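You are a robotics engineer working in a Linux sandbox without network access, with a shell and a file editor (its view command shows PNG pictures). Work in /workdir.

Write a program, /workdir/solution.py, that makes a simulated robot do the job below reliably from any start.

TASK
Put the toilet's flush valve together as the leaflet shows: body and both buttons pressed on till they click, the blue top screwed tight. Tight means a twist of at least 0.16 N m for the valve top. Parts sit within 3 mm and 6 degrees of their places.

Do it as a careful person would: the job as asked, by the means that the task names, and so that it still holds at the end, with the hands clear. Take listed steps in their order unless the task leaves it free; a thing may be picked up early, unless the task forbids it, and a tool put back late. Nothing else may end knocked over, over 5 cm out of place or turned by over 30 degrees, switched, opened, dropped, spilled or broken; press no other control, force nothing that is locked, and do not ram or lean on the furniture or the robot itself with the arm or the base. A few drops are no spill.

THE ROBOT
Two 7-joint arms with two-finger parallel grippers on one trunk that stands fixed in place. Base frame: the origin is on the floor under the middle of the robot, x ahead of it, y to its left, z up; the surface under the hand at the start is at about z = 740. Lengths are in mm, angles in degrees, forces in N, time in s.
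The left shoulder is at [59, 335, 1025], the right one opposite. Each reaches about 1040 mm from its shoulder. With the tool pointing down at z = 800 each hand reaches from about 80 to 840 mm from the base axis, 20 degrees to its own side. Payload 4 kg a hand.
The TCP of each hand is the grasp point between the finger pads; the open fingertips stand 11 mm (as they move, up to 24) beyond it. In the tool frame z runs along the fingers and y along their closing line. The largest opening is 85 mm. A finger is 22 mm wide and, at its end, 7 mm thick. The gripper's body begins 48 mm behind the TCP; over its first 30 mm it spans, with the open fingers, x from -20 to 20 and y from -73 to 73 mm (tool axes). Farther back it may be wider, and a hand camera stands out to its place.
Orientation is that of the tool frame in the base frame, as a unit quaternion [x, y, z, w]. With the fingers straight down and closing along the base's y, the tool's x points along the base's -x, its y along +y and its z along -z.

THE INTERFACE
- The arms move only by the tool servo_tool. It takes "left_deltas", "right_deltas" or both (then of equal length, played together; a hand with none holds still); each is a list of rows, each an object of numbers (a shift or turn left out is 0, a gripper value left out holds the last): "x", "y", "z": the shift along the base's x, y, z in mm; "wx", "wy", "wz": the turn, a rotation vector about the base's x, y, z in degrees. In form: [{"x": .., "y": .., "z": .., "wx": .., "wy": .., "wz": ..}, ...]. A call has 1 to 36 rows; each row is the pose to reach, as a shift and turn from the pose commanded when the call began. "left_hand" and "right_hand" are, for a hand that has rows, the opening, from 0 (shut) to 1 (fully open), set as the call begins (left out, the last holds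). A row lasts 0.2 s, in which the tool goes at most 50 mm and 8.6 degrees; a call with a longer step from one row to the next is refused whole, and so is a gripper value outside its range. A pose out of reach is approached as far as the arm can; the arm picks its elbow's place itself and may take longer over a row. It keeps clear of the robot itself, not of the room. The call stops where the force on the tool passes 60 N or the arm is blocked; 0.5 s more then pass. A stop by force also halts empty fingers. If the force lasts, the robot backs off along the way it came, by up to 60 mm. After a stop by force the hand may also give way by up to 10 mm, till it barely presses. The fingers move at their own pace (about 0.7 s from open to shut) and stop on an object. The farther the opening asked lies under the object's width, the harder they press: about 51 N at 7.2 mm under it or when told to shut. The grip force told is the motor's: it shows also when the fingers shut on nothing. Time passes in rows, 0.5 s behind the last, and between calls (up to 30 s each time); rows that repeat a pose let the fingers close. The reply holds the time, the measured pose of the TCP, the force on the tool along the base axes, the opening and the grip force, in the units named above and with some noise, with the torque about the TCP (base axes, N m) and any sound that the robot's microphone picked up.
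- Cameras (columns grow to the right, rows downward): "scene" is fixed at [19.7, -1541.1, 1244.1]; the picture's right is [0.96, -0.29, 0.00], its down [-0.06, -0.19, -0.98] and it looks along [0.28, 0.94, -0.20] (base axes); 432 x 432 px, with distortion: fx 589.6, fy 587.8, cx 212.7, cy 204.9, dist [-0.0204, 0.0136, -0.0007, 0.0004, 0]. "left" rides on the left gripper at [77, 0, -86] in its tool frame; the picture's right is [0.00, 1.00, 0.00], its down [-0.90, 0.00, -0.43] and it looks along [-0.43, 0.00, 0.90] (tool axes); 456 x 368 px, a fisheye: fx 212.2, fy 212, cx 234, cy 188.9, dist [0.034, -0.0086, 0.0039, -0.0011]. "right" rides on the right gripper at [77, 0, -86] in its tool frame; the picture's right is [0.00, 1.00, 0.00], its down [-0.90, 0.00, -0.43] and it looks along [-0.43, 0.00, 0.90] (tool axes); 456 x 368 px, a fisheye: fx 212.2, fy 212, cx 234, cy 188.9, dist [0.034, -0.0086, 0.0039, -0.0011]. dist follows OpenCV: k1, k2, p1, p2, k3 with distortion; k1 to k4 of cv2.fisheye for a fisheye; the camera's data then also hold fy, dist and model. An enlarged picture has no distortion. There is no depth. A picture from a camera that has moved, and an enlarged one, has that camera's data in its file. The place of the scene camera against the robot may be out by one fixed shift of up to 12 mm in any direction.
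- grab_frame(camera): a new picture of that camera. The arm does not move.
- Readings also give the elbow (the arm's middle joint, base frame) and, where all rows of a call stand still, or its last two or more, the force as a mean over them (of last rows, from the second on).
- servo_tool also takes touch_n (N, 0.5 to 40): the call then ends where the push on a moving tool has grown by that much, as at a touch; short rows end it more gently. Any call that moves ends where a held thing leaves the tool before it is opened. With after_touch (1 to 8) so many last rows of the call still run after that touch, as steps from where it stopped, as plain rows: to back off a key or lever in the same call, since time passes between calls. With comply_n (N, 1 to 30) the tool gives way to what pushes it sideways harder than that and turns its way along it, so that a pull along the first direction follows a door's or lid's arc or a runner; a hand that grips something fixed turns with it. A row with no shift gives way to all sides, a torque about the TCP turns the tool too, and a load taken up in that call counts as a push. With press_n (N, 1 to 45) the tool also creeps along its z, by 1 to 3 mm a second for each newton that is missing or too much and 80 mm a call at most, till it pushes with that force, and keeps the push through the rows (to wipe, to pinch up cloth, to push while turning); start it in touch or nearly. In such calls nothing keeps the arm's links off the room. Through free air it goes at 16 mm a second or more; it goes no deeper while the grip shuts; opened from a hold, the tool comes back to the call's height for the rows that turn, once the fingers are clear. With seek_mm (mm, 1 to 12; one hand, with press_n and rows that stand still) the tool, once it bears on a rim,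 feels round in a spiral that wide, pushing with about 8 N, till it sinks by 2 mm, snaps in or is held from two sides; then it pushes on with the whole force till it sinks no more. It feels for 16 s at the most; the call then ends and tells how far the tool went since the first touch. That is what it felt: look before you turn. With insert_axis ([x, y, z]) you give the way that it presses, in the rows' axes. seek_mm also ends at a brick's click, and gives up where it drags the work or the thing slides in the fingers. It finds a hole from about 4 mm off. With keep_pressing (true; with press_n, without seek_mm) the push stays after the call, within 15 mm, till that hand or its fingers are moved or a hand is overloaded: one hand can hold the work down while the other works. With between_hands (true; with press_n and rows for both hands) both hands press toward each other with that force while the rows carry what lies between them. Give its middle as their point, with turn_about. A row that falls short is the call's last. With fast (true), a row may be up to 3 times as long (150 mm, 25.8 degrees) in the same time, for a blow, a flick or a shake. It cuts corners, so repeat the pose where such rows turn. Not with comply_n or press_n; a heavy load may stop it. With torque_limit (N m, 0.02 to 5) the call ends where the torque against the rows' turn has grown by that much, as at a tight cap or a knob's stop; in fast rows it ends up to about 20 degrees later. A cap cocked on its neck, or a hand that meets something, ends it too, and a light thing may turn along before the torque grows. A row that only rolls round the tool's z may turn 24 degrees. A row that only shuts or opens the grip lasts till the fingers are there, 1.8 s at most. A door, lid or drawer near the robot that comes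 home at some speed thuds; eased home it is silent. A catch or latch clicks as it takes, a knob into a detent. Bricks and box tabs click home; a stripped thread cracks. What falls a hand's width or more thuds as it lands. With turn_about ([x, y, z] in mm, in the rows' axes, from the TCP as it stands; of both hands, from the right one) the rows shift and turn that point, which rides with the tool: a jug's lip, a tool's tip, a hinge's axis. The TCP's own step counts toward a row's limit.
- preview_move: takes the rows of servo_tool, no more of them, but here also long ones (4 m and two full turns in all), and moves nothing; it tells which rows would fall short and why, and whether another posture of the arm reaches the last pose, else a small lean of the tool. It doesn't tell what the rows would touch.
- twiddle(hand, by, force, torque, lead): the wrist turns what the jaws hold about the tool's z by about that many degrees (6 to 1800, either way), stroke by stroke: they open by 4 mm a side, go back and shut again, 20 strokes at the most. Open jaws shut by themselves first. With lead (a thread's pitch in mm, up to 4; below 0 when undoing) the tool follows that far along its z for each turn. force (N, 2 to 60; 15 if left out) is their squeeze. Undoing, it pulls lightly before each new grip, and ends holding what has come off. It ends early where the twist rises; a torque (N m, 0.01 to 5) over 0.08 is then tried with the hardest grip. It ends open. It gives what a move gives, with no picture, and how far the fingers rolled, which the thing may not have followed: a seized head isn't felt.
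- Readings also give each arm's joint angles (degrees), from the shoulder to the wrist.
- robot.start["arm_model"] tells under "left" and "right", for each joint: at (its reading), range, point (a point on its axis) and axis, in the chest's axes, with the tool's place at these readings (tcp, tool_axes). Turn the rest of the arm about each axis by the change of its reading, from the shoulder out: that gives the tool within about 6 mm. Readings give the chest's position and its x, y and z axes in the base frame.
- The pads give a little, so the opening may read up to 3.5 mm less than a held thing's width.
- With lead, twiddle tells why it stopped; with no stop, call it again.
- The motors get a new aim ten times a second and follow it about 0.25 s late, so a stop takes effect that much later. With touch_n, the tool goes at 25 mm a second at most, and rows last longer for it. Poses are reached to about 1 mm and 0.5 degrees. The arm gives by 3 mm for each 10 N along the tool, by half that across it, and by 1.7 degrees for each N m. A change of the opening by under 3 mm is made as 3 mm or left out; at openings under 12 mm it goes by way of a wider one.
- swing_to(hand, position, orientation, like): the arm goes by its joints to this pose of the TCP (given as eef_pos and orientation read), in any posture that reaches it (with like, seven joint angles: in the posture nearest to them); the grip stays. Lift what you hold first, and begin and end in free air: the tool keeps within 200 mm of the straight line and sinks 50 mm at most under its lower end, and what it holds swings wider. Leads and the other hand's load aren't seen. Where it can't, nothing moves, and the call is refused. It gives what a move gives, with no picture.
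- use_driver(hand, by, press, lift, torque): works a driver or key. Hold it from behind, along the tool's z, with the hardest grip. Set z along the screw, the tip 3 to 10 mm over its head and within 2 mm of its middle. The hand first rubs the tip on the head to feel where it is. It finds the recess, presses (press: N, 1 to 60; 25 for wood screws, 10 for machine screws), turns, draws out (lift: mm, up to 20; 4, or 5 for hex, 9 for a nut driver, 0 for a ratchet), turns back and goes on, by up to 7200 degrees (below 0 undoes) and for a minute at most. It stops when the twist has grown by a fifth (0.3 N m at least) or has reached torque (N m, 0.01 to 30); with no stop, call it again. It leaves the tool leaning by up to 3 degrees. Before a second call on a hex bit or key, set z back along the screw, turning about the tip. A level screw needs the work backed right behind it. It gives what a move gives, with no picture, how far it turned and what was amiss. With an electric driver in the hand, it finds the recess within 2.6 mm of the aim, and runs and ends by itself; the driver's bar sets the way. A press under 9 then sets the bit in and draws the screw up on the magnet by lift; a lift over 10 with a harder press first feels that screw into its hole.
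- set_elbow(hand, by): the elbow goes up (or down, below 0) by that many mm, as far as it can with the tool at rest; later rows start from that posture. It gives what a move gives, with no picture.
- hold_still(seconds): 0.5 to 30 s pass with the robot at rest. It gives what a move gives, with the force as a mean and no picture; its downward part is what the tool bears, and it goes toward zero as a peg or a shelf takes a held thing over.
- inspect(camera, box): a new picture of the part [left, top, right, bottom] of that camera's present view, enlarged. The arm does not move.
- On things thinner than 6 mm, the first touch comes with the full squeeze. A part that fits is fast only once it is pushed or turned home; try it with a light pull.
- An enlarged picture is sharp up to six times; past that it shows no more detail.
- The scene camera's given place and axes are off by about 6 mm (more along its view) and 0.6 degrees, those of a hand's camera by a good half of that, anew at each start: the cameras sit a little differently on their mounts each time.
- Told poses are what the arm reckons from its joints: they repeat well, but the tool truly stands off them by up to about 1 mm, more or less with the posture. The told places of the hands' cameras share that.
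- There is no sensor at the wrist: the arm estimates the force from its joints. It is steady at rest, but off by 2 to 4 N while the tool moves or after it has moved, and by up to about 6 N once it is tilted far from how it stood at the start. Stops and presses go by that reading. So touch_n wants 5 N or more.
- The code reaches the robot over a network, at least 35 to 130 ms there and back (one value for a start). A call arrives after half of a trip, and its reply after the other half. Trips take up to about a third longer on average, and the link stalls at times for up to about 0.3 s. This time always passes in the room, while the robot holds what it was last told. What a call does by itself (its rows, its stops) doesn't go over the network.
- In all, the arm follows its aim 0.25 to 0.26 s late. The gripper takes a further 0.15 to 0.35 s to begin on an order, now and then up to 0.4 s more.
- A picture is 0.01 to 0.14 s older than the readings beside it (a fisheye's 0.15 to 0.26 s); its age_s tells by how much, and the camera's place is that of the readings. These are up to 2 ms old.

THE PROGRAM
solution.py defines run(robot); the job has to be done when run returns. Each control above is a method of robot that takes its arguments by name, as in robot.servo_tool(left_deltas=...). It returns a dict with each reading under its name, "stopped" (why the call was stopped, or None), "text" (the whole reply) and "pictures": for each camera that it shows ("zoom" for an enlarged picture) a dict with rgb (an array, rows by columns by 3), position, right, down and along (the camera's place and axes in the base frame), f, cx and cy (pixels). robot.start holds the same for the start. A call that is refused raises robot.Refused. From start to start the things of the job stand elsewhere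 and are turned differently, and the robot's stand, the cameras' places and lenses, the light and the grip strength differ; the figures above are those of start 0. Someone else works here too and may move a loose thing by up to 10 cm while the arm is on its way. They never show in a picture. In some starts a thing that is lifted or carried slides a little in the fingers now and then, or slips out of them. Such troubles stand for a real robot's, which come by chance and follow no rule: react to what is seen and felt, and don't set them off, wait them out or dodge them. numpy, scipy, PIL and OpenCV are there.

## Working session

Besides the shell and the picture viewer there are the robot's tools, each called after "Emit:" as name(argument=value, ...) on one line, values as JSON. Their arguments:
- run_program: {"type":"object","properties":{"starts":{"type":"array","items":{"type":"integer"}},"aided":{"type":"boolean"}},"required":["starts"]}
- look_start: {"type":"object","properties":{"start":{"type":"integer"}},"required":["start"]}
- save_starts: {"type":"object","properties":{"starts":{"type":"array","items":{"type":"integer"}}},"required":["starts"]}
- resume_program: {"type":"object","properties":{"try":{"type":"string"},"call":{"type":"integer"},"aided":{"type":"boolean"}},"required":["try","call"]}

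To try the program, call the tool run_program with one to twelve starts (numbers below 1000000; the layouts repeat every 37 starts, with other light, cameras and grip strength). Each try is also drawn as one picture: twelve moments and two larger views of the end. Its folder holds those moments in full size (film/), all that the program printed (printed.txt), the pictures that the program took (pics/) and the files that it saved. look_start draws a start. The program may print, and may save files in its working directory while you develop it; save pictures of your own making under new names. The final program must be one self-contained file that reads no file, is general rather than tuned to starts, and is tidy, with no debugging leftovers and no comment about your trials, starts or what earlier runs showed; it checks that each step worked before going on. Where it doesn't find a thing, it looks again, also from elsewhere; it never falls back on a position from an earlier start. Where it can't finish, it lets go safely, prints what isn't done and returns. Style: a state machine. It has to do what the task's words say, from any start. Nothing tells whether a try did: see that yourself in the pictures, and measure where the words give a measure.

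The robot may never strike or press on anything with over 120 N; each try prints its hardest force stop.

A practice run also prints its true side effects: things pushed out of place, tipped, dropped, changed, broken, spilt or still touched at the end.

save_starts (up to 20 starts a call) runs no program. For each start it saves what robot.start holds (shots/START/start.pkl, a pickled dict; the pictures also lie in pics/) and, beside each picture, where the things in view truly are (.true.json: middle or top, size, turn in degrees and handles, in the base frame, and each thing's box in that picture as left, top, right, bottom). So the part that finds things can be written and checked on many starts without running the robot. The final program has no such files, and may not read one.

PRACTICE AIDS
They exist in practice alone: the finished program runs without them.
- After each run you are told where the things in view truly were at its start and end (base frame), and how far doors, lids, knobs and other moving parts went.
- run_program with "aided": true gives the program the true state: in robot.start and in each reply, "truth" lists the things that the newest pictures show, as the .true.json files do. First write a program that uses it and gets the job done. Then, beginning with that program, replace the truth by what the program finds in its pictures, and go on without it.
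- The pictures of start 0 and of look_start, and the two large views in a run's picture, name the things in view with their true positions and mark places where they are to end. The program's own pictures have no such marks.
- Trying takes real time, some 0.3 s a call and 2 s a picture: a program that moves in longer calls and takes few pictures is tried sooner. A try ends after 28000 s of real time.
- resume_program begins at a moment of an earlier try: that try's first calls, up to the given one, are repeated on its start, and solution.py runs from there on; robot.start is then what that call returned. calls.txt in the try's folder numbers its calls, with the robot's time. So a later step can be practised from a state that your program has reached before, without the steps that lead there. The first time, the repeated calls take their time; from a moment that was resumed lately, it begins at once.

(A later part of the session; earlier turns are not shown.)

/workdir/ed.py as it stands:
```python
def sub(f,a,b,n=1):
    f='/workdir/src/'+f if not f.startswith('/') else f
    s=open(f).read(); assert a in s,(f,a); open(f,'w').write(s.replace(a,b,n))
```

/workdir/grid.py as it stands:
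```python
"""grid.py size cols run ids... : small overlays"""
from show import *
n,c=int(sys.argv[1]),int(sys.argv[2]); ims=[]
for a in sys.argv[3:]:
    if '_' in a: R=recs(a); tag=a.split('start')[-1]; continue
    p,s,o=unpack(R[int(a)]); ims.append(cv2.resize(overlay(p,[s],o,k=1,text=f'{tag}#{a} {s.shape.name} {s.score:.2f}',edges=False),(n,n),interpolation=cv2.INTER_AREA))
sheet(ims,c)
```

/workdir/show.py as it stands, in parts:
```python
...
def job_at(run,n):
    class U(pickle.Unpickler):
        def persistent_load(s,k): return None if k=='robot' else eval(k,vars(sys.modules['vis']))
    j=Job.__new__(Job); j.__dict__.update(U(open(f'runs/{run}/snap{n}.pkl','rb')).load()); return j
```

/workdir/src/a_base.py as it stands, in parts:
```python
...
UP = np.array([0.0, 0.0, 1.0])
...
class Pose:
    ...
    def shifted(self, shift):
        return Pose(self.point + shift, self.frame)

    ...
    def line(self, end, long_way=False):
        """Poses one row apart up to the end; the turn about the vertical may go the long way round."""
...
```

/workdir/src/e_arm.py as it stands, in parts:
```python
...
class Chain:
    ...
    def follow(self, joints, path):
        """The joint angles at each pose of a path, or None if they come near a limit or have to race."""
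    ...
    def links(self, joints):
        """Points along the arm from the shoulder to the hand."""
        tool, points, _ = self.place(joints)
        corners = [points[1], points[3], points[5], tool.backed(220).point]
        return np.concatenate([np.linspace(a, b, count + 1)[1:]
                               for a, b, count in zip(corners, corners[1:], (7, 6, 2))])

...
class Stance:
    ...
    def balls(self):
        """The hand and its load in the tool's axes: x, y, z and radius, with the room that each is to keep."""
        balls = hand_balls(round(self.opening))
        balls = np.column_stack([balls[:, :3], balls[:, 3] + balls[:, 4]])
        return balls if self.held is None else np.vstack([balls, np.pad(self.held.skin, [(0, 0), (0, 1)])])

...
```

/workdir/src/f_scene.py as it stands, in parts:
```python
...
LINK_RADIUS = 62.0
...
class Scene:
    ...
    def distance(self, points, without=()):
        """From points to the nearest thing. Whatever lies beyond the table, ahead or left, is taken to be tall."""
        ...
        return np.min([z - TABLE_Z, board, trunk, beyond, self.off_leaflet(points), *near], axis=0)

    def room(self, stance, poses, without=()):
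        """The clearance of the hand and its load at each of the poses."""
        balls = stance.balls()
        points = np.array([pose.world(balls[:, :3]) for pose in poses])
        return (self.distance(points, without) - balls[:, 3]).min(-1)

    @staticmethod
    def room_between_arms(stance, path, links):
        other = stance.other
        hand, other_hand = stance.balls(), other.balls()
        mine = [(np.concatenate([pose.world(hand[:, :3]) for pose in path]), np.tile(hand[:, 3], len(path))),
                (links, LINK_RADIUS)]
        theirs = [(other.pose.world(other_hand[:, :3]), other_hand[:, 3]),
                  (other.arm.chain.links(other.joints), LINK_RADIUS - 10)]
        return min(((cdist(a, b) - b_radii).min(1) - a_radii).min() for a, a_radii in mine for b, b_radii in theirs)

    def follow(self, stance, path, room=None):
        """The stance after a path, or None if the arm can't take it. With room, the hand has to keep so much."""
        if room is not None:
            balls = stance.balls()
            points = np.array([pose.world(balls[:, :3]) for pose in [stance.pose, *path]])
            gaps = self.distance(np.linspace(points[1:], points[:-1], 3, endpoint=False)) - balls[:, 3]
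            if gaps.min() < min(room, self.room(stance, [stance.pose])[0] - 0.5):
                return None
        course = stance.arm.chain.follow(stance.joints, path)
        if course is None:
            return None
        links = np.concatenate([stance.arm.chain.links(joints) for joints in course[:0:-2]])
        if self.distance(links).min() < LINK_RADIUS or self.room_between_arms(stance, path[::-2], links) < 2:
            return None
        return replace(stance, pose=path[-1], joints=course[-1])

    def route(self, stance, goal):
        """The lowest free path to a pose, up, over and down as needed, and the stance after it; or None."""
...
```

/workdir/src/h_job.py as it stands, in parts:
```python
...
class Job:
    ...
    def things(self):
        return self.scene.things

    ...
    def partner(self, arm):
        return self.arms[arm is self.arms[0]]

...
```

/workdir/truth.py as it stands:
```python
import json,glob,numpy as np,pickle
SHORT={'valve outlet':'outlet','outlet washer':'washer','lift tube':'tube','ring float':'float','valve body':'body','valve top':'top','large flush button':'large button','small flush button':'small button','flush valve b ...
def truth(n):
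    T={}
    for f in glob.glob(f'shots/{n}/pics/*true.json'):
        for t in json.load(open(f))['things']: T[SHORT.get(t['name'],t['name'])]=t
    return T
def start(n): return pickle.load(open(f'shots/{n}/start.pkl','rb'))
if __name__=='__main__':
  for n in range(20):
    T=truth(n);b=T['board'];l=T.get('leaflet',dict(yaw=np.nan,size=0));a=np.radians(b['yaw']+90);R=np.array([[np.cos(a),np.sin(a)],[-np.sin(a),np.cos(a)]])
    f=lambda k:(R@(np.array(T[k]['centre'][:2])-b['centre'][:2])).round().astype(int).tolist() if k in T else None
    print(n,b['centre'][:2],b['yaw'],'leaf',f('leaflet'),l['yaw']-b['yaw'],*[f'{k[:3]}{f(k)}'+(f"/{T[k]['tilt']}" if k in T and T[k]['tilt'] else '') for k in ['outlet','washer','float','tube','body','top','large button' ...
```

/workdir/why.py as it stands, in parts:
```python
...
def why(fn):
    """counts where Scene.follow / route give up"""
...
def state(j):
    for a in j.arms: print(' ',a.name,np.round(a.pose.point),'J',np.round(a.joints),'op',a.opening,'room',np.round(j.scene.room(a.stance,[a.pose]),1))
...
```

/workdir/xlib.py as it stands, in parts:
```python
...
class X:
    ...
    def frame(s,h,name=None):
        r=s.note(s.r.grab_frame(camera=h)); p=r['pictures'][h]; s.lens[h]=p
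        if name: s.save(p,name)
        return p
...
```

```bash
cd /workdir && cat src/a_base.py src/c_hand.py; cat why.py show.py dev_log.py lg.py; ls runs | tail -22
```

```text
"""Assembles a toilet's flush valve with two arms and their hand cameras.

The parts are solids of revolution. They are found by fitting their profiles to the edges and colours in the
pictures, and moved along paths that are checked against a model of the arms and of everything on the table.
A state machine (Job) takes one part after the other through pick, insert, check and press or tighten.
Lengths are in mm, angles in degrees, forces in N.
"""
from collections import Counter
from dataclasses import dataclass, field, replace
from enum import Enum
from functools import cached_property, lru_cache
from itertools import product

import cv2
import numpy as np
from scipy.spatial import cKDTree
from scipy.spatial.distance import cdist
from scipy.spatial.transform import Rotation

UP = np.array([0.0, 0.0, 1.0])
LEVEL = np.array([1.0, 1.0, 0.0])
DOWN = np.diag([-1.0, 1.0, -1.0])
TABLE_Z = 740.0
BOARD_Z = 748.0
BOARD_HALF = np.array([145.0, 280.0])


class Setback(Exception):
    """A step did not work."""


# ---------------------------------------------------------------------------------------------------- geometry

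def length(v):
    return np.linalg.norm(v, axis=-1)


def unit(v):
    v = np.asarray(v, float)
    return v / np.maximum(length(v)[..., None], 1e-9)


def rotation_of(vector):
    return Rotation.from_rotvec(vector, degrees=True).as_matrix()


def turn(axis, degrees):
    return rotation_of(unit(axis) * degrees)


def turn_between(start, end):
    """The rotation vector that takes one orientation to another."""
    return Rotation.from_matrix(end @ start.T).as_rotvec(degrees=True)


def angle(a, b):
    return np.degrees(np.arccos(np.clip(unit(a) @ unit(b), -1, 1)))


def heading(degrees):
    return np.array([np.cos(np.radians(degrees)), np.sin(np.radians(degrees)), 0.0])


def across(axis):
    """A unit vector square to the axis; level unless the axis is upright."""
    side = np.cross(UP, axis)
    return unit(side if length(side) > 1e-3 else np.cross([1.0, 0.0, 0.0], axis))


def axes_of(z, y):
    """The frame with this z axis whose y axis lies nearest to y."""
    x = unit(np.cross(y, z))
    return np.column_stack([x, np.cross(z, x), z])


def ramp(x, low, high):
    return np.clip((x - low) / (high - low), 0, 1)


def outside(*gaps):
    """The distance to a box, from how far a point lies beyond each pair of its faces; below zero inside."""
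    gaps = np.array(gaps)
    return np.sqrt((np.maximum(gaps, 0) ** 2).sum(0)) + np.minimum(gaps.max(0), 0)


def segment(a, b, step):
    """Points spread evenly between two points, and the direction at each."""
    a, b = np.asarray(a, float), np.asarray(b, float)
    count = max(1, round(length(b - a) / step))
    return a + (np.arange(count)[:, None] + 0.5) / count * (b - a), np.tile(unit(b - a), (count, 1))


def circle(radius, height, step):
    """Points spread evenly round a circle about the z axis, and the direction at each."""
    angles = np.linspace(0, 2 * np.pi, max(12, round(2 * np.pi * radius / step)), endpoint=False)
    c, s, zero = np.cos(angles), np.sin(angles), np.zeros_like(angles)
    return np.column_stack([radius * c, radius * s, zero + height]), np.column_stack([-s, c, zero])


def join(curves):
    return tuple(np.concatenate(column) for column in zip(*curves))


def lattice(reaches, steps):
    """A grid about zero."""
    ticks = [np.arange(-(reach // step), reach // step + 1) * step for reach, step in zip(reaches, steps)]
    return np.stack(np.meshgrid(*ticks, indexing="ij"), -1).reshape(-1, len(ticks)).astype(float)


def peaks(scores, places, count, apart):
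    """The indices of the best positive scores whose places lie apart."""
    scores, found = scores.copy(), []
    while len(found) < count and scores.max() > 0:
        found.append(scores.argmax())
        scores[length(places - places[found[-1]]) < apart] = 0
    return found


@dataclass(frozen=True, eq=False)
class Pose:
    """A point and three axes, the columns of frame."""
    point: np.ndarray
    frame: np.ndarray

    @property
    def along(self):
        return self.frame[:, 2]

    def world(self, points):
        return self.point + np.asarray(points) @ self.frame.T

    def local(self, points):
        return (points - self.point) @ self.frame

    def place(self, solid):
        """A solid that is given in these axes, in the base frame."""
        return solid.moved(self.point, self.frame)

    def take(self, solid):
        """A solid that is given in the base frame, in these axes."""
        return solid.moved(-self.point @ self.frame, self.frame.T)

    def shifted(self, shift):
        return Pose(self.point + shift, self.frame)

    def backed(self, distance):
        return self.shifted(-distance * self.along)

    def gap(self, other):
        """How far apart two poses are, a degree counting as two millimetres."""
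        return length(other.point - self.point) + 2 * length(turn_between(self.frame, other.frame))

    def line(self, end, long_way=False):
        """Poses one row apart up to the end; the turn about the vertical may go the long way round."""
        _, _, z, w = Rotation.from_matrix(end.frame @ self.frame.T).as_quat()
        twist = (np.degrees(2 * np.arctan2(z, w)) + 180) % 360 - 180
        twist -= np.copysign(360, twist) * long_way
        lean, shift = turn_between(self.frame, turn(UP, -twist) @ end.frame), end.point - self.point
        count = int(max(length(shift) / 42, np.hypot(twist, length(lean)) / 8)) + 1
        return [Pose(self.point + share * shift, turn(UP, share * twist) @ rotation_of(share * lean) @ self.frame)
                for share in np.arange(1, count + 1) / count]


# -------------------------------------------------------------------------------------------------------- hand

CAMERA_AT = np.array([77.0, 0.0, -86.0])
CAMERA_ALONG = np.array([-0.43, 0.0, 0.9])
FULL_OPENING = 85.0
LINK = 57.15


def link_angle(opening):
    return np.arcsin((opening / 2 - 5.3) / LINK)


def tip_reach(opening):
    """How far the fingertips stand beyond the TCP."""
    return LINK * np.cos(link_angle(opening)) - 32.6


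@lru_cache(maxsize=None)
def hand_balls(opening):
    """The hand in its tool frame, as balls: x, y, z, radius and the room that each is to keep."""
    half, tip = opening / 2, tip_reach(opening)
    swing = link_angle(FULL_OPENING) - link_angle(opening) - 0.12
    inner_joint, outer_joint = np.array([half + 7.4, tip - 44.3]), np.array([half + 25.3, tip - 50.8])
    knuckle = np.array([30.6, -83.5]) + 31.7 * np.array([np.cos(swing), np.sin(swing)])
    finger = [(x, half + 3.5, z, 3.5, 0) for x in (-7.5, 0, 7.5) for z in tip - np.linspace(3.5, 34, 6)]
    finger += [(0, half + 7.5, tip - back, 7, 0) for back in (14, 24, 34)]
    finger += [(x, *p, 7.5, 1) for x in (-12, 0, 12) for p in np.linspace(inner_joint, [12.7, -77], 5)]
    finger += [(x, *p, 8.5, 1) for x in (-6, 6) for p in np.linspace(outer_joint, knuckle, 4)]
    finger += [(0, *(inner_joint + outer_joint) / 2 + [0, 4], 10, 1)]
    finger += [(x, 5, -59, 10.5, 0) for x in (-10, 10)] + [(0, 3, -72, 21, 0)]
    finger += [(x, 20, -88, 21, 2) for x in (-17, 17)] + [(62, 24, -165, 25, 6)]
    palm = [(0, 0, z, 45, 4) for z in (-120, -160, -200)] + [(-40, 0, z, 22, 4) for z in (-100, -115)]
    palm += [(72, 0, -98, 28, 4), (50, 0, -125, 25, 4)]
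    return np.array(finger + [(x, -y, *rest) for x, y, *rest in finger] + palm)


def pad_outline(opening):
    """The edges of the finger pads that the hand's camera sees, in the tool frame."""
    tip = tip_reach(opening) + 0.7
    corner = np.array([6.1, 0, tip - 4.7]) + 4.7 * unit([86 + tip, 0, 66])
    lines = [([-10.85, 0, tip - 36], [-10.85, 0, tip - 5]), ([6, 0, tip], [-6, 0, tip]), (corner, corner + [0, 6, 0]),
             ([10.85, 1.6, tip - 36], [10.85, 1.6, tip - 5]), ([10.85, 6.65, tip - 36], [10.85, 6.65, tip - 5]),
             ([10.85, 2, tip - 37.3], [10.85, 6.5, tip - 37.3])]
    inner = [0, opening / 2 - 0.07, 0]
    return join([segment(a * [1, side, 1], b * [1, side, 1], length(a - b) / 12)
                 for a, b in np.array(lines) + inner for side in (1, -1)])
from show import *
import vis
from collections import Counter
def why(fn):
    """counts where Scene.follow / route give up"""
    C=Counter(); of=Scene.follow
    def follow(self,stance,path,room=None):
        r=of(self,stance,path,room)
        if r is None:
            course=stance.arm.chain.follow(stance.joints,path)
            if room is not None and of(self,stance,path,None) is not None: k='room'
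            elif course is None:
                n=next(i for i in range(1,len(path)+1) if stance.arm.chain.follow(stance.joints,path[:i]) is None); k='joints'+('@0' if n<3 else '')
            else:
                links=np.concatenate([stance.arm.chain.links(j) for j in course[:0:-2]])
                k='links' if self.distance(links).min()<LINK_RADIUS else 'arms'
        else: k='ok'
        C[stance.arm.name[0]+':'+k+('+load' if stance.held else '')]+=1; return r
    Scene.follow=follow
    try: r=fn()
    except Setback as e: r=e
    Scene.follow=of; return r,dict(C)
def state(j):
    for a in j.arms: print(' ',a.name,np.round(a.pose.point),'J',np.round(a.joints),'op',a.opening,'room',np.round(j.scene.room(a.stance,[a.pose]),1))
def refill(j,run):
    s=j.part.shape
    if s not in j.things:
        c=[Solid(s,*r['solid'][1:]) for r in recs(run) if r['solid'][0]==s.name]; j.things[s]=min(c,key=lambda x:length(x.middle-j.last_seen[s]))
    print('  at',np.round(j.things[s].middle,1),'axis',np.round(j.things[s].axis,3),'bottom',j.things[s].skin[:,2].min().round(1))
"""show.py run-prefix id id ... : overlays of logged fits"""
import sys,glob
from vis import *
ALL={s.name:s for s in (OUTLET,WASHER,TUBE,FLOAT,BODY,TOP,LARGE_BUTTON,SMALL_BUTTON,LARGE_STEM,SMALL_STEM,PEG)}
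def recs(run): return pickle.load(open(sorted(glob.glob(f'runs/{run}*/recs.pkl'),key=len)[0],'rb'))
def unpack(r):
    p=Picture(r['shot'],Pose(*r['pose']),r['balls'],r['gain']); n,f,a,sc=r['solid']
    return p,Solid(ALL.get(n) or Shape(n,*r['profiles']),f,a,sc),[Solid(ALL[m],g,b) for m,g,b in r['things'] if m!=n and (n!='valve' or length((g-f)*LEVEL)>8)]
if __name__=='__main__':
    ims=[]
    for a in sys.argv[1:]:
        if '_' in a: R=recs(a); continue
        p,s,o=unpack(R[int(a)]); ims.append(overlay(p,[s],o,k=1,text=f'#{a} {s.shape.name} {s.score:.2f}',edges=False))
    sheet(ims,min(4,len(ims)))
def job_at(run,n):
    class U(pickle.Unpickler):
        def persistent_load(s,k): return None if k=='robot' else eval(k,vars(sys.modules['vis']))
    j=Job.__new__(Job); j.__dict__.update(U(open(f'runs/{run}/snap{n}.pkl','rb')).load()); return j


def run(robot):
    import pickle, time, traceback, os
    G=globals(); log=open('log.txt','w'); T={}; clock=[0.0]; recs=[]
    NAMES={'outlet':'valve outlet','washer':'outlet washer','tube':'lift tube','float':'ring float','body':'valve body','top':'valve top','large button':'large flush button','small button':'small flush button'}
    def say(*a): print(*a,file=log,flush=True)
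    def r1(v,n=1): return str(np.round(v,n).tolist()).replace(' ','')
    class Proxy:
        start=robot.start; Refused=robot.Refused
        def __getattr__(s,name):
            def call(**k):
                r=getattr(robot,name)(**k)
                for t in r.get('truth') or []: T[t['name']]=t
                clock[0]=r.get('time_s',clock[0])
                extra=[l[:110] for l in r['text'].splitlines() if l.startswith(('heard','fingers rolled','strokes','stopped:'))]
                if name=='preview_move' and 'fall short' in r['text']: extra=[r['text'][:300]]
                h='left' if 'left_deltas' in k or k.get('hand')=='left' else 'right'
                if r.get('stopped') or extra or name=='swing_to' or h+'_hand' in k and r[h+'_grasp_force']>2:
                    say(f'    {name} {h[0]}',str(r.get('stopped') or '').split('): ')[-1].replace('the force on the tool changed by as much as','touch')[:30],*extra,*( [r1(r[h+'_eef_pos']),'F',r1(r[h+'_wrist_force'],0),'op',r[h+'_opening'],r[h+'_grasp_force']] if h+'_eef_pos' in r else []))
                return r
            return call
    def wrap(name):
        f=G[name]
        def g(*a,**k):
            t0=time.process_time(); res=f(*a,**k)
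            for s in (res if isinstance(res,tuple) else [res]):
                if name=='find_load': s=a[0].pose.place(s)
                t=T.get(NAMES.get(s.shape.name)); e=''
                if s.shape.name=='valve' and 'valve outlet' in T: e='err '+r1(s.foot+36*s.axis-np.array(T['valve outlet']['centre']))
                if t: e='err '+r1(s.middle+(5*s.axis if s.shape is TOP else 0)-np.array(t['centre']))+f" tilt {s.tilt:.1f}/{t['tilt']}"
                say(f'  #{len(recs)} {name[5:]} {s.shape.name} {s.score:.2f} {r1(s.middle,0)} {e}')
                p=pics[-1]; recs.append(dict(shot=p[0],pose=(p[1].pose.point,p[1].pose.frame),balls=p[1].balls,gain=p[1].gain,solid=(s.shape.name,s.foot,s.axis,s.score),truth=t,profiles=s.shape.profiles,
                    things=[(o.shape.name,o.foot,o.axis) for o in job.things.values()]+[(o.shape.name,o.foot,o.axis) for o in [a_.pose.place(a_.held) for a_ in job.arms if a_.held is not None]],fn=name))
            return res
        G[name]=g
    pics=[]; opic=Arm.picture
    def picture(self,shot):
        p=opic(self,shot); pics[:]=[(shot,p)]; return p
    Arm.picture=picture
    for n in ('find_loose','find_upright','find_load'): wrap(n)
    job=Job(Proxy()); snaps=[]
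    def snap():
        class P(pickle.Pickler):
            def persistent_id(s,o):
                if isinstance(o,Proxy): return 'robot'
                if isinstance(o,(Shape,type)) and not (isinstance(o,type) and o.__module__!=Job.__module__):
                    for k,v in G.items():
                        if v is o: return k
                if isinstance(o,Part): return f'PARTS[{PARTS.index(o)}]'
                if isinstance(o,State): return f'State.{o.name}'
            def reducer_override(s,o):
                return (blank,(type(o),),dict(o.__dict__)) if type(o).__module__==Job.__module__ and not isinstance(o,type) and hasattr(o,'__dict__') and not callable(o) else NotImplemented
        import copyreg; blank=copyreg.__newobj__
        try: P(open(f'snap{len(snaps)}.pkl','wb')).dump({k:v for k,v in job.__dict__.items() if not callable(v)})
        except Exception as e: say('nosnap',e)
        snaps.append(0); return len(snaps)-1
    for st in State:
        def make(f,st):
            def g():
                say(f'{st.name} {job.part.shape.name if job.todo else ""} t={clock[0]:.0f} cpu={time.process_time():.0f}',
                    f'{job.plan.arm.name} lean {job.plan.grip.lean} h {job.plan.grip.height} d {job.plan.grip.depth}' if st is State.PICK else '')
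                try:
                    res=f()
                    if res is State.SET_DOWN: snap()
                    return res
                except (Setback,robot.Refused) as e: say('  !!',e,'snap',snap()); raise
                finally:
                    if st is State.SURVEY and job.scene: say('  mounts',[(round(a.mount_score,2),r1(a.mount_error),r1(a.gain,2)) for a in job.arms],'board',r1(job.scene.board.point),'leaf',r1(job.scene.leaflet.point,0),T.get('flush valve board',{}).get('centre'))
            return g
        setattr(job,st.name.lower(),make(getattr(job,st.name.lower()),st))
    try: job.run()
    except Exception:
        say(traceback.format_exc()); print(traceback.format_exc().splitlines()[-1])
    say('end t',clock[0])
    pickle.dump(recs,open('recs.pkl','wb'))
"""lg.py run [before] [after]: log lines round the setbacks"""
import sys,glob
b,a=(int(x) for x in (sys.argv[2:]+['5','2'])[:2]) if len(sys.argv)>3 else (5,2)
for f in sorted(glob.glob(f'runs/{sys.argv[1]}*/log.txt')):
    L=[l.rstrip().replace('    servo_tool','  ').replace('upright ','')[:150] for l in open(f)]
    hit=[i for i,l in enumerate(L) if '!!' in l or 'Traceback' in l or 'thud' in l or 'crack' in l or l.startswith('SEARCH') or 'limit' in l]
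    print('==',f.split('/')[1],L[-1],[l for l in L if 'cpu' in l][-1].split()[-1]); last=-1
    for i,l in enumerate(L):
        if any(-a<=h-i<=b for h in hit):
            if i>last+1 and last>0: print('   ...')
            print(l); last=i
021_start6
021_start7
022_start16
023_start16
024_start11
024_start12
024_start14
024_start16
024_start19
024_start6
024_start8
024_start9
025_start40
025_start41
025_start42
025_start44
025_start47
025_start49
025_start50
025_start52
025_start54
025_start55
```

```bash
cd /workdir && cat > t21.py <<'E'
from why import *
j=job_at('025_start42',0); state(j)
for a in j.arms: print(a.name, 'aim',np.round(a.aim.point), 'along',np.round(a.aim.along,2),'x',np.round(a.aim.frame[:,0],2), 'parked', np.round(a.parked.pose.point))
print({k.name:np.round(v.middle) for k,v in j.things.items()})
arm=j.arms[0]
parked, stance = arm.parked, replace(arm.stance, other=j.partner(arm).stance)
high = arm.aim.shifted(max(1010 - arm.aim.point[2], 0) * UP)
for pose in [*high.line(parked.pose)[::-1], high]:
    print(np.round(pose.point), why(lambda: bool(j.scene.route(stance,pose))))
print('between', j.scene.room_between_arms(stance,[stance.pose],arm.chain.links(arm.joints)))
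print(arm.chain.low, arm.chain.high)
E
python3 t21.py; tail -30 runs/025_start42/log.txt | cut -c1-170; ls runs/025_start42
```

```text
  left [514.  42. 824.] J [-25.  86. -44.  80. -36.  64. 137.] op 70.5 room [17.8]
  right [491. -38. 942.] J [ 44.  33.  16.  81.  -9.  66. -64.] op 84.4 room [43.9]
left aim [514.  41. 824.] along [-0.26 -0.96 -0.07] x [-0.02 -0.07  1.  ] parked [ 473.  463. 1068.]
right aim [492. -38. 941.] along [ 0.01  0.   -1.  ] x [ 0.79 -0.61  0.01] parked [ 473. -462. 1068.]
{'peg': array([446.,  63., 756.]), 'outlet': array([493., -41., 784.]), 'large button': array([ 377., -300.,  756.]), 'small button': array([ 565., -153.,  756.]), 'washer': array([492., -41., 781.]), 'tube': array([492., -41., 826.]), 'float': array([492., -40., 805.]), 'body': array([492., -39., 818.]), 'top': array([492., -40., 879.])}
[ 473.  463. 1068.] (False, {'l:links': 6, 'l:joints': 8})
[ 476.  424. 1063.] (False, {'l:links': 6, 'l:joints': 8})
[ 480.  386. 1058.] (False, {'l:links': 6, 'l:joints': 8})
[ 484.  348. 1052.] (False, {'l:links': 7, 'l:joints': 7})
[ 488.  309. 1047.] (False, {'l:links': 7, 'l:joints': 7})
[ 491.  271. 1042.] (False, {'l:links': 7, 'l:joints': 7})
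[ 495.  233. 1037.] (False, {'l:links': 7, 'l:joints': 7})
[ 499.  195. 1031.] (False, {'l:links': 7, 'l:joints': 7})
[ 503.  156. 1026.] (False, {'l:links': 7, 'l:joints': 7})
[ 506.  118. 1021.] (False, {'l:links': 7, 'l:joints': 7})
[ 510.   80. 1015.] (False, {'l:links': 7, 'l:joints': 7})
[ 514.   41. 1010.] (False, {'l:links': 7, 'l:joints': 7})
between 95.63721095085279
[-169. -120. -169.   16. -169. -111. -169.] [169. 120. 169. 141. 169. 111. 169.]
  !! the left arm has no way aside snap 2
RECOVER top t=354 cpu=66 
CHECK top t=358 cpu=66 
  !! the left arm has no way aside snap 3
RECOVER top t=358 cpu=68 
CHECK top t=363 cpu=68 
  !! the left arm has no way aside snap 4
RECOVER top t=363 cpu=71 
CHECK top t=368 cpu=71 
  !! the left arm has no way aside snap 5
RECOVER top t=368 cpu=73 
CHECK top t=372 cpu=73 
  !! the left arm has no way aside snap 6
RECOVER top t=372 cpu=76 
CHECK top t=377 cpu=76 
  !! the left arm has no way aside snap 7
RECOVER top t=377 cpu=78 
CHECK top t=381 cpu=78 
  !! the left arm has no way aside snap 8
RECOVER top t=381 cpu=81 
CHECK top t=386 cpu=81 
  !! the left arm has no way aside snap 9
RECOVER top t=386 cpu=83 
CHECK top t=391 cpu=83 
  !! the left arm has no way aside snap 10
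RECOVER top t=391 cpu=86 
CHECK top t=395 cpu=86 
  !! the left arm has no way aside snap 11
FINISH top t=395 cpu=89 
end t 401.9
calls.txt
film
film.png
log.txt
pics
printed.txt
recs.pkl
snap0.pkl
snap1.pkl
snap10.pkl
snap11.pkl
snap2.pkl
snap3.pkl
snap4.pkl
snap5.pkl
snap6.pkl
snap7.pkl
snap8.pkl
snap9.pkl
solution.py
```

```bash
cd /workdir && cat >> t21.py <<'E'
L=arm.chain.links(arm.joints); print(np.round(np.column_stack([L,j.scene.distance(L)])))
path=arm.aim.line(high); course=arm.chain.follow(arm.joints,path)
for c in course:
    L=arm.chain.links(c); d=j.scene.distance(L); print(np.round(c), np.round(d.min(),1), d.argmin(), np.round(L[d.argmin()]))
print(np.round(j.scene.board.point), np.round(j.scene.board.frame[:,0],2), np.round(j.scene.leaflet.point))
E
python3 t21.py | tail -25; grep -n "HOLD" -A14 runs/025_start42/log.txt | cut -c1-170
```

```text
[ 514.   41. 1010.] (False, {'l:links': 7, 'l:joints': 7})
between 95.63721095085279
[-169. -120. -169.   16. -169. -111. -169.] [169. 120. 169. 141. 169. 111. 169.]
[[ 112.  360. 1030.  130.]
 [ 166.  385. 1034.  113.]
 [ 221.  411. 1039.  101.]
 [ 275.  436. 1044.   96.]
 [ 329.  461. 1049.   99.]
 [ 384.  487. 1054.  104.]
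 [ 438.  512. 1059.  109.]
 [ 464.  483. 1023.   73.]
 [ 490.  455.  988.   38.]
 [ 516.  426.  952.   16.]
 [ 542.  397.  917.   43.]
 [ 568.  369.  882.   70.]
 [ 594.  340.  846.   97.]
 [ 582.  297.  843.  103.]
 [ 571.  254.  840.   98.]]
[-25.  86. -44.  80. -36.  64. 137.] 15.8 9 [516. 426. 952.]
[-25.  82. -46.  83. -37.  64. 135.] 38.0 9 [513. 427. 985.]
[-26.  78. -47.  85. -39.  64. 133.] 54.7 10 [537. 399. 986.]
[-27.  74. -49.  86. -40.  64. 130.] 79.7 11 [564. 369. 988.]
[-27.  70. -50.  87. -41.  65. 128.] 101.8 11 [ 562.  369. 1024.]
[-28.  66. -52.  87. -43.  66. 125.] 127.5 12 [ 594.  339. 1031.]
[512. -59. 748.] [ 1.   -0.05  0.  ] [ 710. -231.  740.]
91:HOLD top t=219 cpu=56 
92-  #52 upright valve 0.56 [492.0,-44.0,820.0] err [-0.6,-3.0,1.6]
93-    servo_tool l  [493.7,-34.0,819.1] F [-4.0,3.0,0.0] op 57.2 42.1
94-TIGHTEN top t=238 cpu=58 
95-  #53 upright valve 0.60 [493.0,-40.0,818.0] err [0.9,0.9,0.0]
96-    servo_tool r  [492.5,-40.5,893.2] F [0.0,-0.0,2.0] op 58.0 20.9
97-    servo_tool r touch was asked; the commanded [492.7,-40.6,893.2] F [0.0,0.0,2.0] op 58.0 20.7
98-    twiddle r  fingers rolled: 980.0 strokes: 6 [493.3,-39.9,886.1] F [0.0,0.0,0.0] op 72.0 0.0
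99-    twiddle r the twist at the wrist rose to fingers rolled: 95.0 strokes: 3 stopped: the twist at the wrist rose to the torque asked for [492.6,-38.4,886.4] F [-0.0,-
100-  !! the left arm has no way aside snap 0
101-RECOVER top t=344 cpu=61 
102-CHECK top t=349 cpu=61 
103-  !! the left arm has no way aside snap 1
104-RECOVER top t=349 cpu=63 
105-CHECK top t=354 cpu=63 
```

View /workdir/runs/025_start42/film.png

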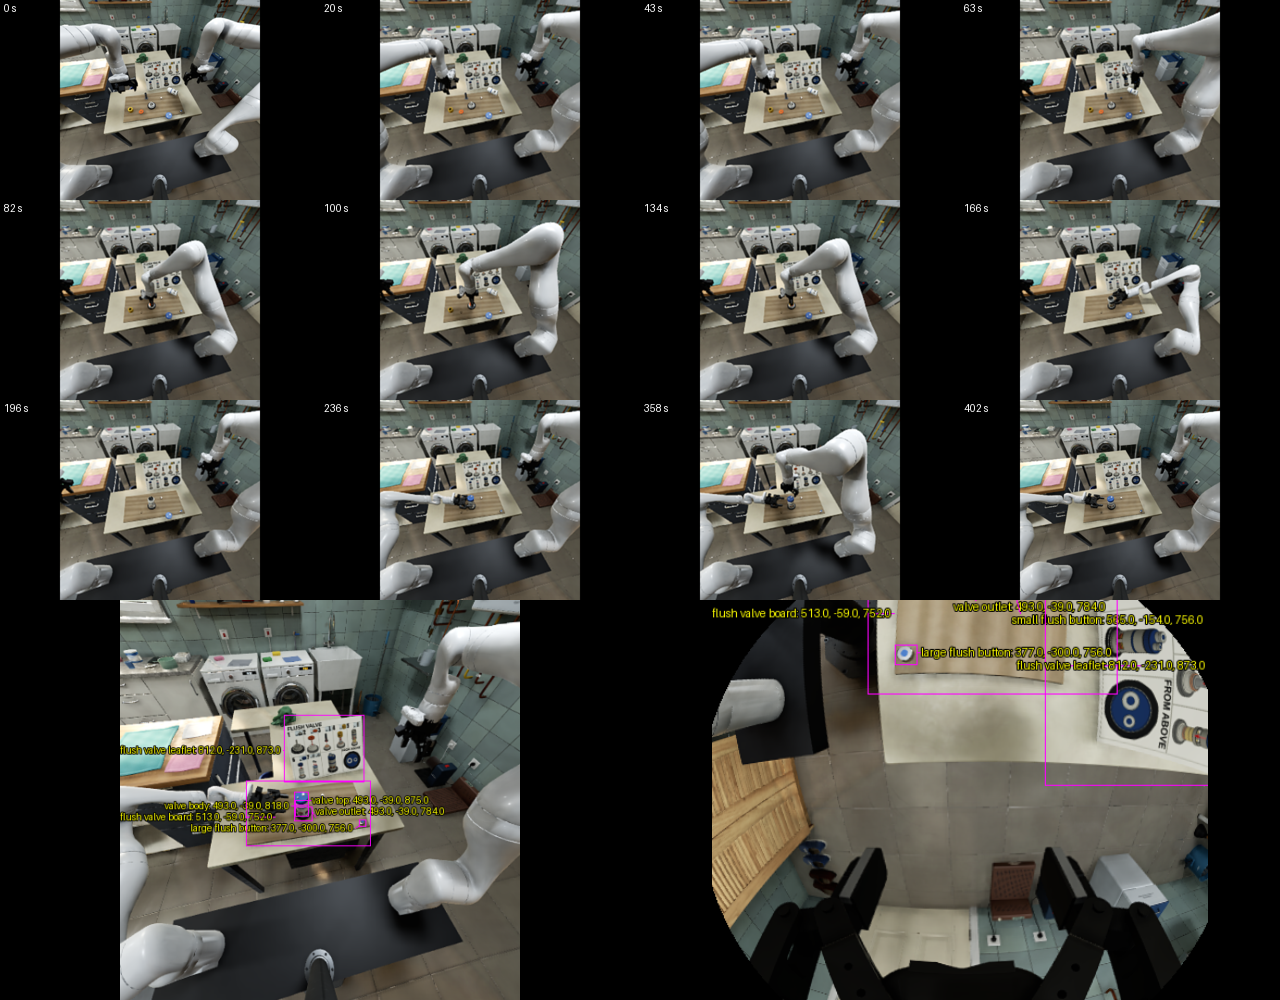

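```bash
cd /workdir && head -5 runs/025_start42/calls.txt | cut -c1-250; grep -n "twiddle" runs/025_start42/calls.txt | cut -c1-200; awk 'NR>=215 && NR<=262' runs/025_start42/calls.txt | cut -c1-150; ls runs/025_start42/pics | head -8
```

```text
1 0.1 s grab_frame
2 0.1 s grab_frame
3 4.7 s preview_move
4 7.9 s servo_tool
5 14.5 s swing_to
179:179 314.1 s twiddle
180:180 339.7 s twiddle
000_left.json
000_left.png
000_right.json
000_right.png
000_scene.json
000_scene.png
001_left.json
001_left.png
```

```bash
cd /workdir && cat fake.py | head -120; cat both.sh build.sh
```

```text
"""Planner test: the job with true layouts, emulated joints and no vision.  fake.py k n [drop]"""
import vis,sys
from vis import *
from truth import start,truth
SH={s.name:s for s in (OUTLET,WASHER,TUBE,FLOAT,BODY,TOP,LARGE_BUTTON,SMALL_BUTTON)}
def tsolid(name,t,sc):
    sh=SH[name]; c=np.array(t['centre'],float); yaw=t['yaw']-(90 if 'button' in name else 0)
    if t['tilt']>40: a=turn(heading(yaw+90),t['tilt'])@UP
    else:
        out=sc.board.local(c)/[145,280,1e9]; d=sc.board.frame[:,int(abs(out[1])>abs(out[0]))]*np.sign(out[np.argmax(abs(out))])
        a=turn(np.cross(UP,d),t['tilt'])@UP
    if name=='tube' and t['tilt']==48: a=turn(sc.leaflet.frame[:,1],48)@UP
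    return Solid(sh,c-a*(14.5 if sh is TOP else sh.height/2),a,.8)
class FArm(Arm):
    rowsn=0
    def servo(s,path,**o):
        c=s.chain.follow(s.joints,path)
        if c is None: LOG.append('!JOINTS'); c=[s.joints]
        s.joints=c[-1]; s.pose=s.aim=path[-1]; FArm.rowsn+=len(path)*(1 if not o else 1)+3
    def travel(s,path): s.servo(path)
    def feel(s,pose,force=6.5):
        a=s.aim; n=length(pose.point-a.point)
        hit=s.held is not None or J.state in('press',) and s.pose.gap(pose)<14
        s.servo(a.line(pose.shifted(6*UP) if s.held is not None else pose)); FArm.rowsn+=n/3; return hit
    def push(s,*a): s.snaps+=1; return True
    def grip(s,o):
        s.asked=o; s.opening=o+.3; FArm.rowsn+=7
        if J.state=='press' and 30<o<50: s.opening=50
        if J.state in('pick','hold') and o<J.part.width-1 and (J.state=='pick' or o<50): s.opening=J.part.width
    def pause(s): pass
    def screw(s,*a): s.servo([s.aim.backed(-5.2)]); return True
    def swing(s,st): LOG.append('swing'); s.joints=st.joints; s.pose=s.aim=st.pose
    def zoom(s,*a): return None
    def calibrate(s): pass
def floose(arm,scene,shape,spot,reach,known=()):
    k=known[0]
    if J.state=='set_down':
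        if k.tilt<50: return Solid(shape,k.foot*LEVEL+748*UP,UP,.8)
        return Solid(shape,k.foot,unit(k.axis*LEVEL),.8).set_on(k.middle*LEVEL+748*UP)
    return replace(k,score=.8)
vis.find_loose=floose
vis.find_upright=lambda p,e,*a,**k: replace(e,score=.8).moved(-9.2*UP*(J.tight and e.shape is TOP))
vis.find_stems=lambda p,top,o:(Solid(LARGE_STEM,top.at(19)+12*heading(40),UP,.8),Solid(SMALL_STEM,top.at(19)-16*heading(40),UP,.8))
vis.find_load=lambda arm: arm.held
RealArm=Arm; vis.Arm=FArm
class FJob(Job):
    def survey(s):
        T=truth(N); b=T['board']; board=Pose(np.array([*b['centre'][:2],748.]),turn(UP,b['yaw']+90))
        P=[a.picture(a.lens) for a in s.arms]
        _,leaf=find_plate(P,drawing_borders(),Pose(board.world([220,-130,-8]),board.frame),[90,160,21],np.array([8,8,3.]))
        s.scene=sc=Scene([a.chain.shoulder for a in s.arms],board,leaf)
        for k in SH: sc.things[SH[k]]=tsolid(k,T[k],sc)
        if DROP:
            rng=np.random.default_rng(N+100*DROP)
            for sh in (WASHER,TUBE,FLOAT,BODY,TOP,LARGE_BUTTON,SMALL_BUTTON):
                del sc.things[sh]
                for _ in range(200):
                    spot=board.world([rng.uniform(-130,130),rng.uniform(-260,260),0]); tilt=rng.choice([0,90,90,180] if sh not in REVERSIBLE else [0,90] if sh is FLOAT else [0])
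                    x=Solid(sh,spot,turn(heading(rng.uniform(0,360)),tilt+(5 if sh is TUBE and tilt==90 else 0))@UP,.8).set_on(spot)
                    if sh is TOP and tilt==180: x=Solid(sh,spot,turn(heading(rng.uniform(0,360)),160)@UP,.8).set_on(spot)
                    if min(o.distance(x.skin).min() for o in sc.things.values())>8: break
                sc.things[sh]=x
        for a in s.arms: s.view(board.world([0,165*a.side,0]),340,[a])
        return State.CHOOSE
    def search(s): s.things[s.part.shape]=s.lost; return State.CHOOSE
    def forget(s,shape): s.lost=Job.forget(s,shape); return s.lost
    def run(s):
        state=State.SURVEY
        while state is not State.FINISH:
            s.state=state.name.lower(); t0=time.time()
            try:
                nxt=getattr(s,s.state)()
                if state is State.PICK: LOG.append(f'{s.part.shape.name[:3]}:{s.arm.name[0]}{s.plan.grip.lean}'+(f'/{s.plan.grip.depth}' if s.plan.grip.depth!=s.part.depths[0] else ''))
                if state is State.SET_DOWN: LOG.append('relay')
                if state is State.HOLD: LOG.append('hold:'+s.arm.name[0])
                if time.time()-t0>8: LOG.append(f'({s.state} {time.time()-t0:.0f}s)')
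                state=nxt
            except Setback as e:
                LOG.append(f'[{s.part.shape.name[:3]} {s.state}: {e}]'); s.setbacks[s.part]+=4; s.troubled=state
                state=State.RECOVER if s.setbacks[s.part]<8 else State.FINISH
        s.state='finish'; vis.print=lambda t: LOG.append('' if 'assembled' in t else t); s.finish()
if __name__=='__main__':
  DROP=int(sys.argv[3]) if len(sys.argv)>3 else 0
  for N in (eval(sys.argv[2]) if len(sys.argv)>2 else list(range(20)))[int(sys.argv[1])::2]:
    class R: start=start(N); Refused=KeyError
    LOG=[]; FArm.rowsn=0; t0=time.time(); J=FJob(R); J.run()
    print(N,*LOG,f'{FArm.rowsn*.2:.0f}s cpu{time.time()-t0:.0f}',flush=True)
#!/bin/bash
export OMP_NUM_THREADS=1 OPENBLAS_NUM_THREADS=1
s=$1; shift
python3 $s 0 "$@" > /tmp/o0 2>&1 & python3 $s 1 "$@" > /tmp/o1 2>&1; wait; cat /tmp/o0 /tmp/o1
#!/bin/bash
# build.sh [dev file appended]
cd /workdir; cat src/[a-z]_*.py $1 > solution.py; python3 -c "import ast;ast.parse(open('solution.py').read())"
```

```bash
cd /workdir && python3 - <<'E'
from ed import sub
sub('f_scene.py','''    @staticmethod
    def room_between_arms(stance, path, links):
        other = stance.other
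        hand, other_hand = stance.balls(), other.balls()
''','''    def arm_room(self, stance, path, course):
        """The clearance of an arm's links from the things, and of the whole arm from the other one."""
        other = stance.other
        hand, other_hand = stance.balls(), other.balls()
        links = np.concatenate([stance.arm.chain.links(joints) for joints in course])
''')
sub('f_scene.py','''        return min(((cdist(a, b) - b_radii).min(1) - a_radii).min() for a, a_radii in mine for b, b_radii in theirs)
''','''        apart = min(((cdist(a, b) - b_radii).min(1) - a_radii).min() for a, a_radii in mine for b, b_radii in theirs)
        return np.array([self.distance(links).min() - LINK_RADIUS, apart - 2])
''')
sub('f_scene.py','''        """The stance after a path, or None if the arm can't take it. With room, the hand has to keep so much."""
''','''        """The stance after a path, or None if the arm can't take it.

        With room, the hand has to keep so much. A clearance that is too small at the outset must only not shrink.
        """
''')
sub('f_scene.py','''        links = np.concatenate([stance.arm.chain.links(joints) for joints in course[:0:-2]])
        if self.distance(links).min() < LINK_RADIUS or self.room_between_arms(stance, path[::-2], links) < 2:
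            return None
''','''        rooms = self.arm_room(stance, path[::-2], course[:0:-2])
        if rooms.min() < 0 and (rooms < np.minimum(self.arm_room(stance, [stance.pose], course[:1]) - 0.5, 0)).any():
            return None
''')
E
./build.sh dev_log.py; sed -i '/^print(.between/d' t21.py; python3 t21.py | head -18 | tail -12; cat vis.py | head -20; sed -n '/^CHOOSE large/,$p' runs/025_start55/log.txt | cut -c1-150 | sed 's/    servo_tool/  /'
```

```text
[ 476.  424. 1063.] (True, {'l:ok': 1})
[ 480.  386. 1058.] (True, {'l:ok': 1})
[ 484.  348. 1052.] (True, {'l:ok': 1})
[ 488.  309. 1047.] (True, {'l:ok': 1})
[ 491.  271. 1042.] (True, {'l:ok': 1})
[ 495.  233. 1037.] (True, {'l:ok': 1})
[ 499.  195. 1031.] (True, {'l:ok': 1})
[ 503.  156. 1026.] (True, {'l:ok': 1})
[ 506.  118. 1021.] (True, {'l:ok': 1})
[ 510.   80. 1015.] (True, {'l:ok': 1})
[ 514.   41. 1010.] (True, {'l:ok': 1})
[-169. -120. -169.   16. -169. -111. -169.] [169. 120. 169. 141. 169. 111. 169.]
import pickle,glob,sys,time,json
for f in sorted(glob.glob('/workdir/src/[a-z]_*.py')): exec(compile(open(f).read(),f,'exec'))
from PIL import Image
def load(n,shift=0.0):
    import os
    if os.path.exists(n+'.pkl'): s=pickle.load(open(n+'.pkl','rb'))
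    else:
        s=json.load(open(n+'.json')); s['rgb']=np.array(Image.open(n+'.png').convert('RGB'))
    return Picture(s,pose_of(s).shifted(shift))
def overlay(p,solids,others=(),k=2,text='',edges=True,sk=()):
    im=cv2.resize(np.uint8(255*(p.rgb/255)**.8),None,fx=k,fy=k,interpolation=cv2.INTER_CUBIC)
    if edges:
        for q in ((p.edges[0]+.5)*k-.5).round().astype(int):
            if 0<=q[0]<im.shape[1] and 0<=q[1]<im.shape[0]: im[q[1],q[0]]=(0,255,0)
    for s in [sketch_of(p,s,[o for o in list(others)+list(solids) if o is not s and o.shape is not s.shape]) for s in solids]+list(sk):
        for q in ((p.project(s.points)+.5)*k-.5): cv2.circle(im,(int(q[0]*16),int(q[1]*16)),20,(255,0,0),-1,cv2.LINE_AA,4)
    im=np.ascontiguousarray(im[::-1,::-1]); cv2.putText(im,text,(4,16),0,.55,(255,255,0),1,cv2.LINE_AA)
    return im
def sheet(ims,cols,out='m.png'):
    h=max(i.shape[0] for i in ims);w=max(i.shape[1] for i in ims);M=np.zeros((h*-(-len(ims)//cols),w*cols,3),np.uint8)
CHOOSE large button t=453 cpu=62 
PICK large button t=453 cpu=64 right lean 0 h 11 d 7
  #66 loose large button 0.04 [602.0,-188.0,761.0] err [52.2,-40.8,4.2] tilt 91.8/0
  !! it is not where it was snap 1
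RECOVER large button t=459 cpu=65 
CHOOSE large button t=462 cpu=65 
SEARCH large button t=462 cpu=65 
  #67 loose large button 0.58 [547.0,-146.0,756.0] err [-1.6,0.4,0.2] tilt 1.2/0
CHOOSE large button t=464 cpu=66 
PICK large button t=464 cpu=68 right lean 0 h 11 d 7
  #68 loose large button 0.87 [548.0,-146.0,756.0] err [-0.6,0.2,-0.2] tilt 0.4/0
   r  [548.2,-145.6,775.1] F [-0.0,-1.0,-0.0] op 25.7 29.5
INSERT large button t=476 cpu=69 
   r the held thing left the tool;  [577.2,-86.4,875.0] F [-0.0,1.0,1.0] op 16.8 0.1
  !! the right arm was stopped on its way snap 2
RECOVER large button t=478 cpu=69 
CHECK large button t=480 cpu=69 
  #69 upright valve 0.61 [637.0,-17.0,813.0] err [-0.7,0.6,-0.9]
  #70 upright large stem 0.85 [633.0,-7.0,884.0] 
  #71 upright small stem 0.00 [643.0,-33.0,885.0] 
  #72 upright large button 0.12 [628.0,-7.0,890.0] err [41.1,74.5,134.1] tilt 2.7/180
  #73 loose large button 0.12 [640.0,-31.0,881.0] err [53.0,51.2,124.5] tilt 27.2/180
CHOOSE large button t=482 cpu=73 
SEARCH large button t=482 cpu=73 
  #74 loose large button 0.29 [586.0,-81.0,756.0] err [-0.8,1.1,-0.1] tilt 179.4/180
  #75 loose large button 0.41 [586.0,-81.0,756.0] err [-1.0,1.2,-0.1] tilt 179.5/180
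  #76 loose large button 0.38 [586.0,-81.0,756.0] err [-1.0,1.1,-0.2] tilt 179.6/180
  #77 loose large button 0.24 [485.0,-176.0,762.0] err [-101.7,-93.7,6.2] tilt 92.9/180
  #78 loose large button 0.33 [586.0,-82.0,756.0] err [-0.6,0.3,-0.2] tilt 179.9/180
CHOOSE large button t=493 cpu=78 
PICK large button t=493 cpu=82 right lean -135 h 4 d 7
  #79 loose large button 0.40 [587.0,-82.0,756.0] err [-0.2,0.3,-0.1] tilt 179.1/180
   r  [580.1,-91.6,772.5] F [-2.0,0.0,0.0] op 25.9 32.2
INSERT large button t=508 cpu=83 
SET_DOWN large button t=508 cpu=83 
  #80 load large button 0.36 [513.0,-97.0,783.0] err [-0.2,-0.4,-4.3] tilt 110.6/90
  !! it has shifted in the fingers snap 4
RECOVER large button t=514 cpu=84 
INSERT large button t=516 cpu=84 
SET_DOWN large button t=516 cpu=84 
   r touch was asked; the commanded [512.5,-80.3,772.1] F [-1.0,-0.0,1.0] op 25.9 31.8
  !! there is no way to a free spot snap 6
RECOVER large button t=522 cpu=84 
CHOOSE large button t=524 cpu=84 
SEARCH large button t=524 cpu=84 
  #81 loose large button 0.50 [513.0,-96.0,760.0] err [-1.6,1.3,-0.7] tilt 90.0/90
CHOOSE large button t=527 cpu=85 
PICK large button t=527 cpu=88 right lean -90 h 11 d 7
  #82 loose large button 0.50 [514.0,-96.0,761.0] err [-0.7,1.4,0.1] tilt 89.1/90
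   r  [514.6,-97.8,777.6] F [-1.0,-1.0,0.0] op 25.7 29.4
INSERT large button t=540 cpu=88 
  #83 upright valve 0.61 [638.0,-19.0,812.0] err [-0.1,-1.0,-1.9]
  #84 upright large stem 0.13 [638.0,-5.0,886.0] 
  #85 upright small stem 0.01 [637.0,-33.0,885.0] 
  #86 load large button 1.00 [633.0,-8.0,919.0] err [-1.1,0.0,-2.3] tilt 0.3/1
   r touch was asked; the commanded [621.7,4.5,895.7] F [-2.0,-1.0,0.0] op 25.7 29.0
CHECK large button t=572 cpu=90 
  #87 upright valve 0.06 [644.0,-24.0,813.0] err [38.6,-42.7,-0.3]
  #88 upright valve 0.50 [605.0,20.0,812.0] err [-0.5,0.9,-1.8]
  #89 upright valve 0.56 [605.0,20.0,812.0] err [-0.6,1.1,-1.8]
  #90 upright large button 0.38 [601.0,30.0,889.0] err [0.9,0.3,-0.4] tilt 0.8/0
PRESS large button t=572 cpu=92 
   l  [472.0,462.2,1069.1] F [-0.0,-1.0,1.0] op 0.0 29.0
  #91 upright valve 0.75 [605.0,19.0,814.0] err [0.6,-1.2,0.0]
   l touch was asked; the commanded [600.9,29.1,921.8] F [-0.0,0.0,2.0] op 0.0 29.4
   l  heard: snap [600.8,29.3,920.3] F [-7.0,3.0,32.0] op 0.0 27.0
CHECK large button t=602 cpu=92 
  #92 upright valve 0.76 [604.0,19.0,814.0] err [0.7,-1.3,-0.1]
FINISH  t=602 cpu=93 
end t 605.8
```

```bash
cd /workdir && awk '$2>=538 && $2<=580' runs/025_start55/calls.txt; python3 grid.py 400 4 025_start55 83 86 87 88; cat runs/025_start55/printed.txt
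```

```text
313 538.9 s servo_tool
314 539.9 s servo_tool
315 540.7 s preview_move
316 544.9 s servo_tool
317 545.0 s inspect
318 545.3 s inspect
319 546.6 s servo_tool
320 546.6 s inspect
321 548.1 s servo_tool
322 551.0 s servo_tool
323 568.6 s servo_tool
324 569.5 s servo_tool
325 571.1 s servo_tool
326 572.2 s servo_tool
327 572.3 s inspect
328 572.7 s inspect
329 573.2 s inspect
330 573.6 s inspect
331 576.1 s servo_tool
332 576.1 s preview_move
large button, picking up: it is not where it was
large button, inserting: the right arm was stopped on its way
large button, setting down: it has shifted in the fingers
large button, setting down: there is no way to a free spot
The valve is assembled.
```

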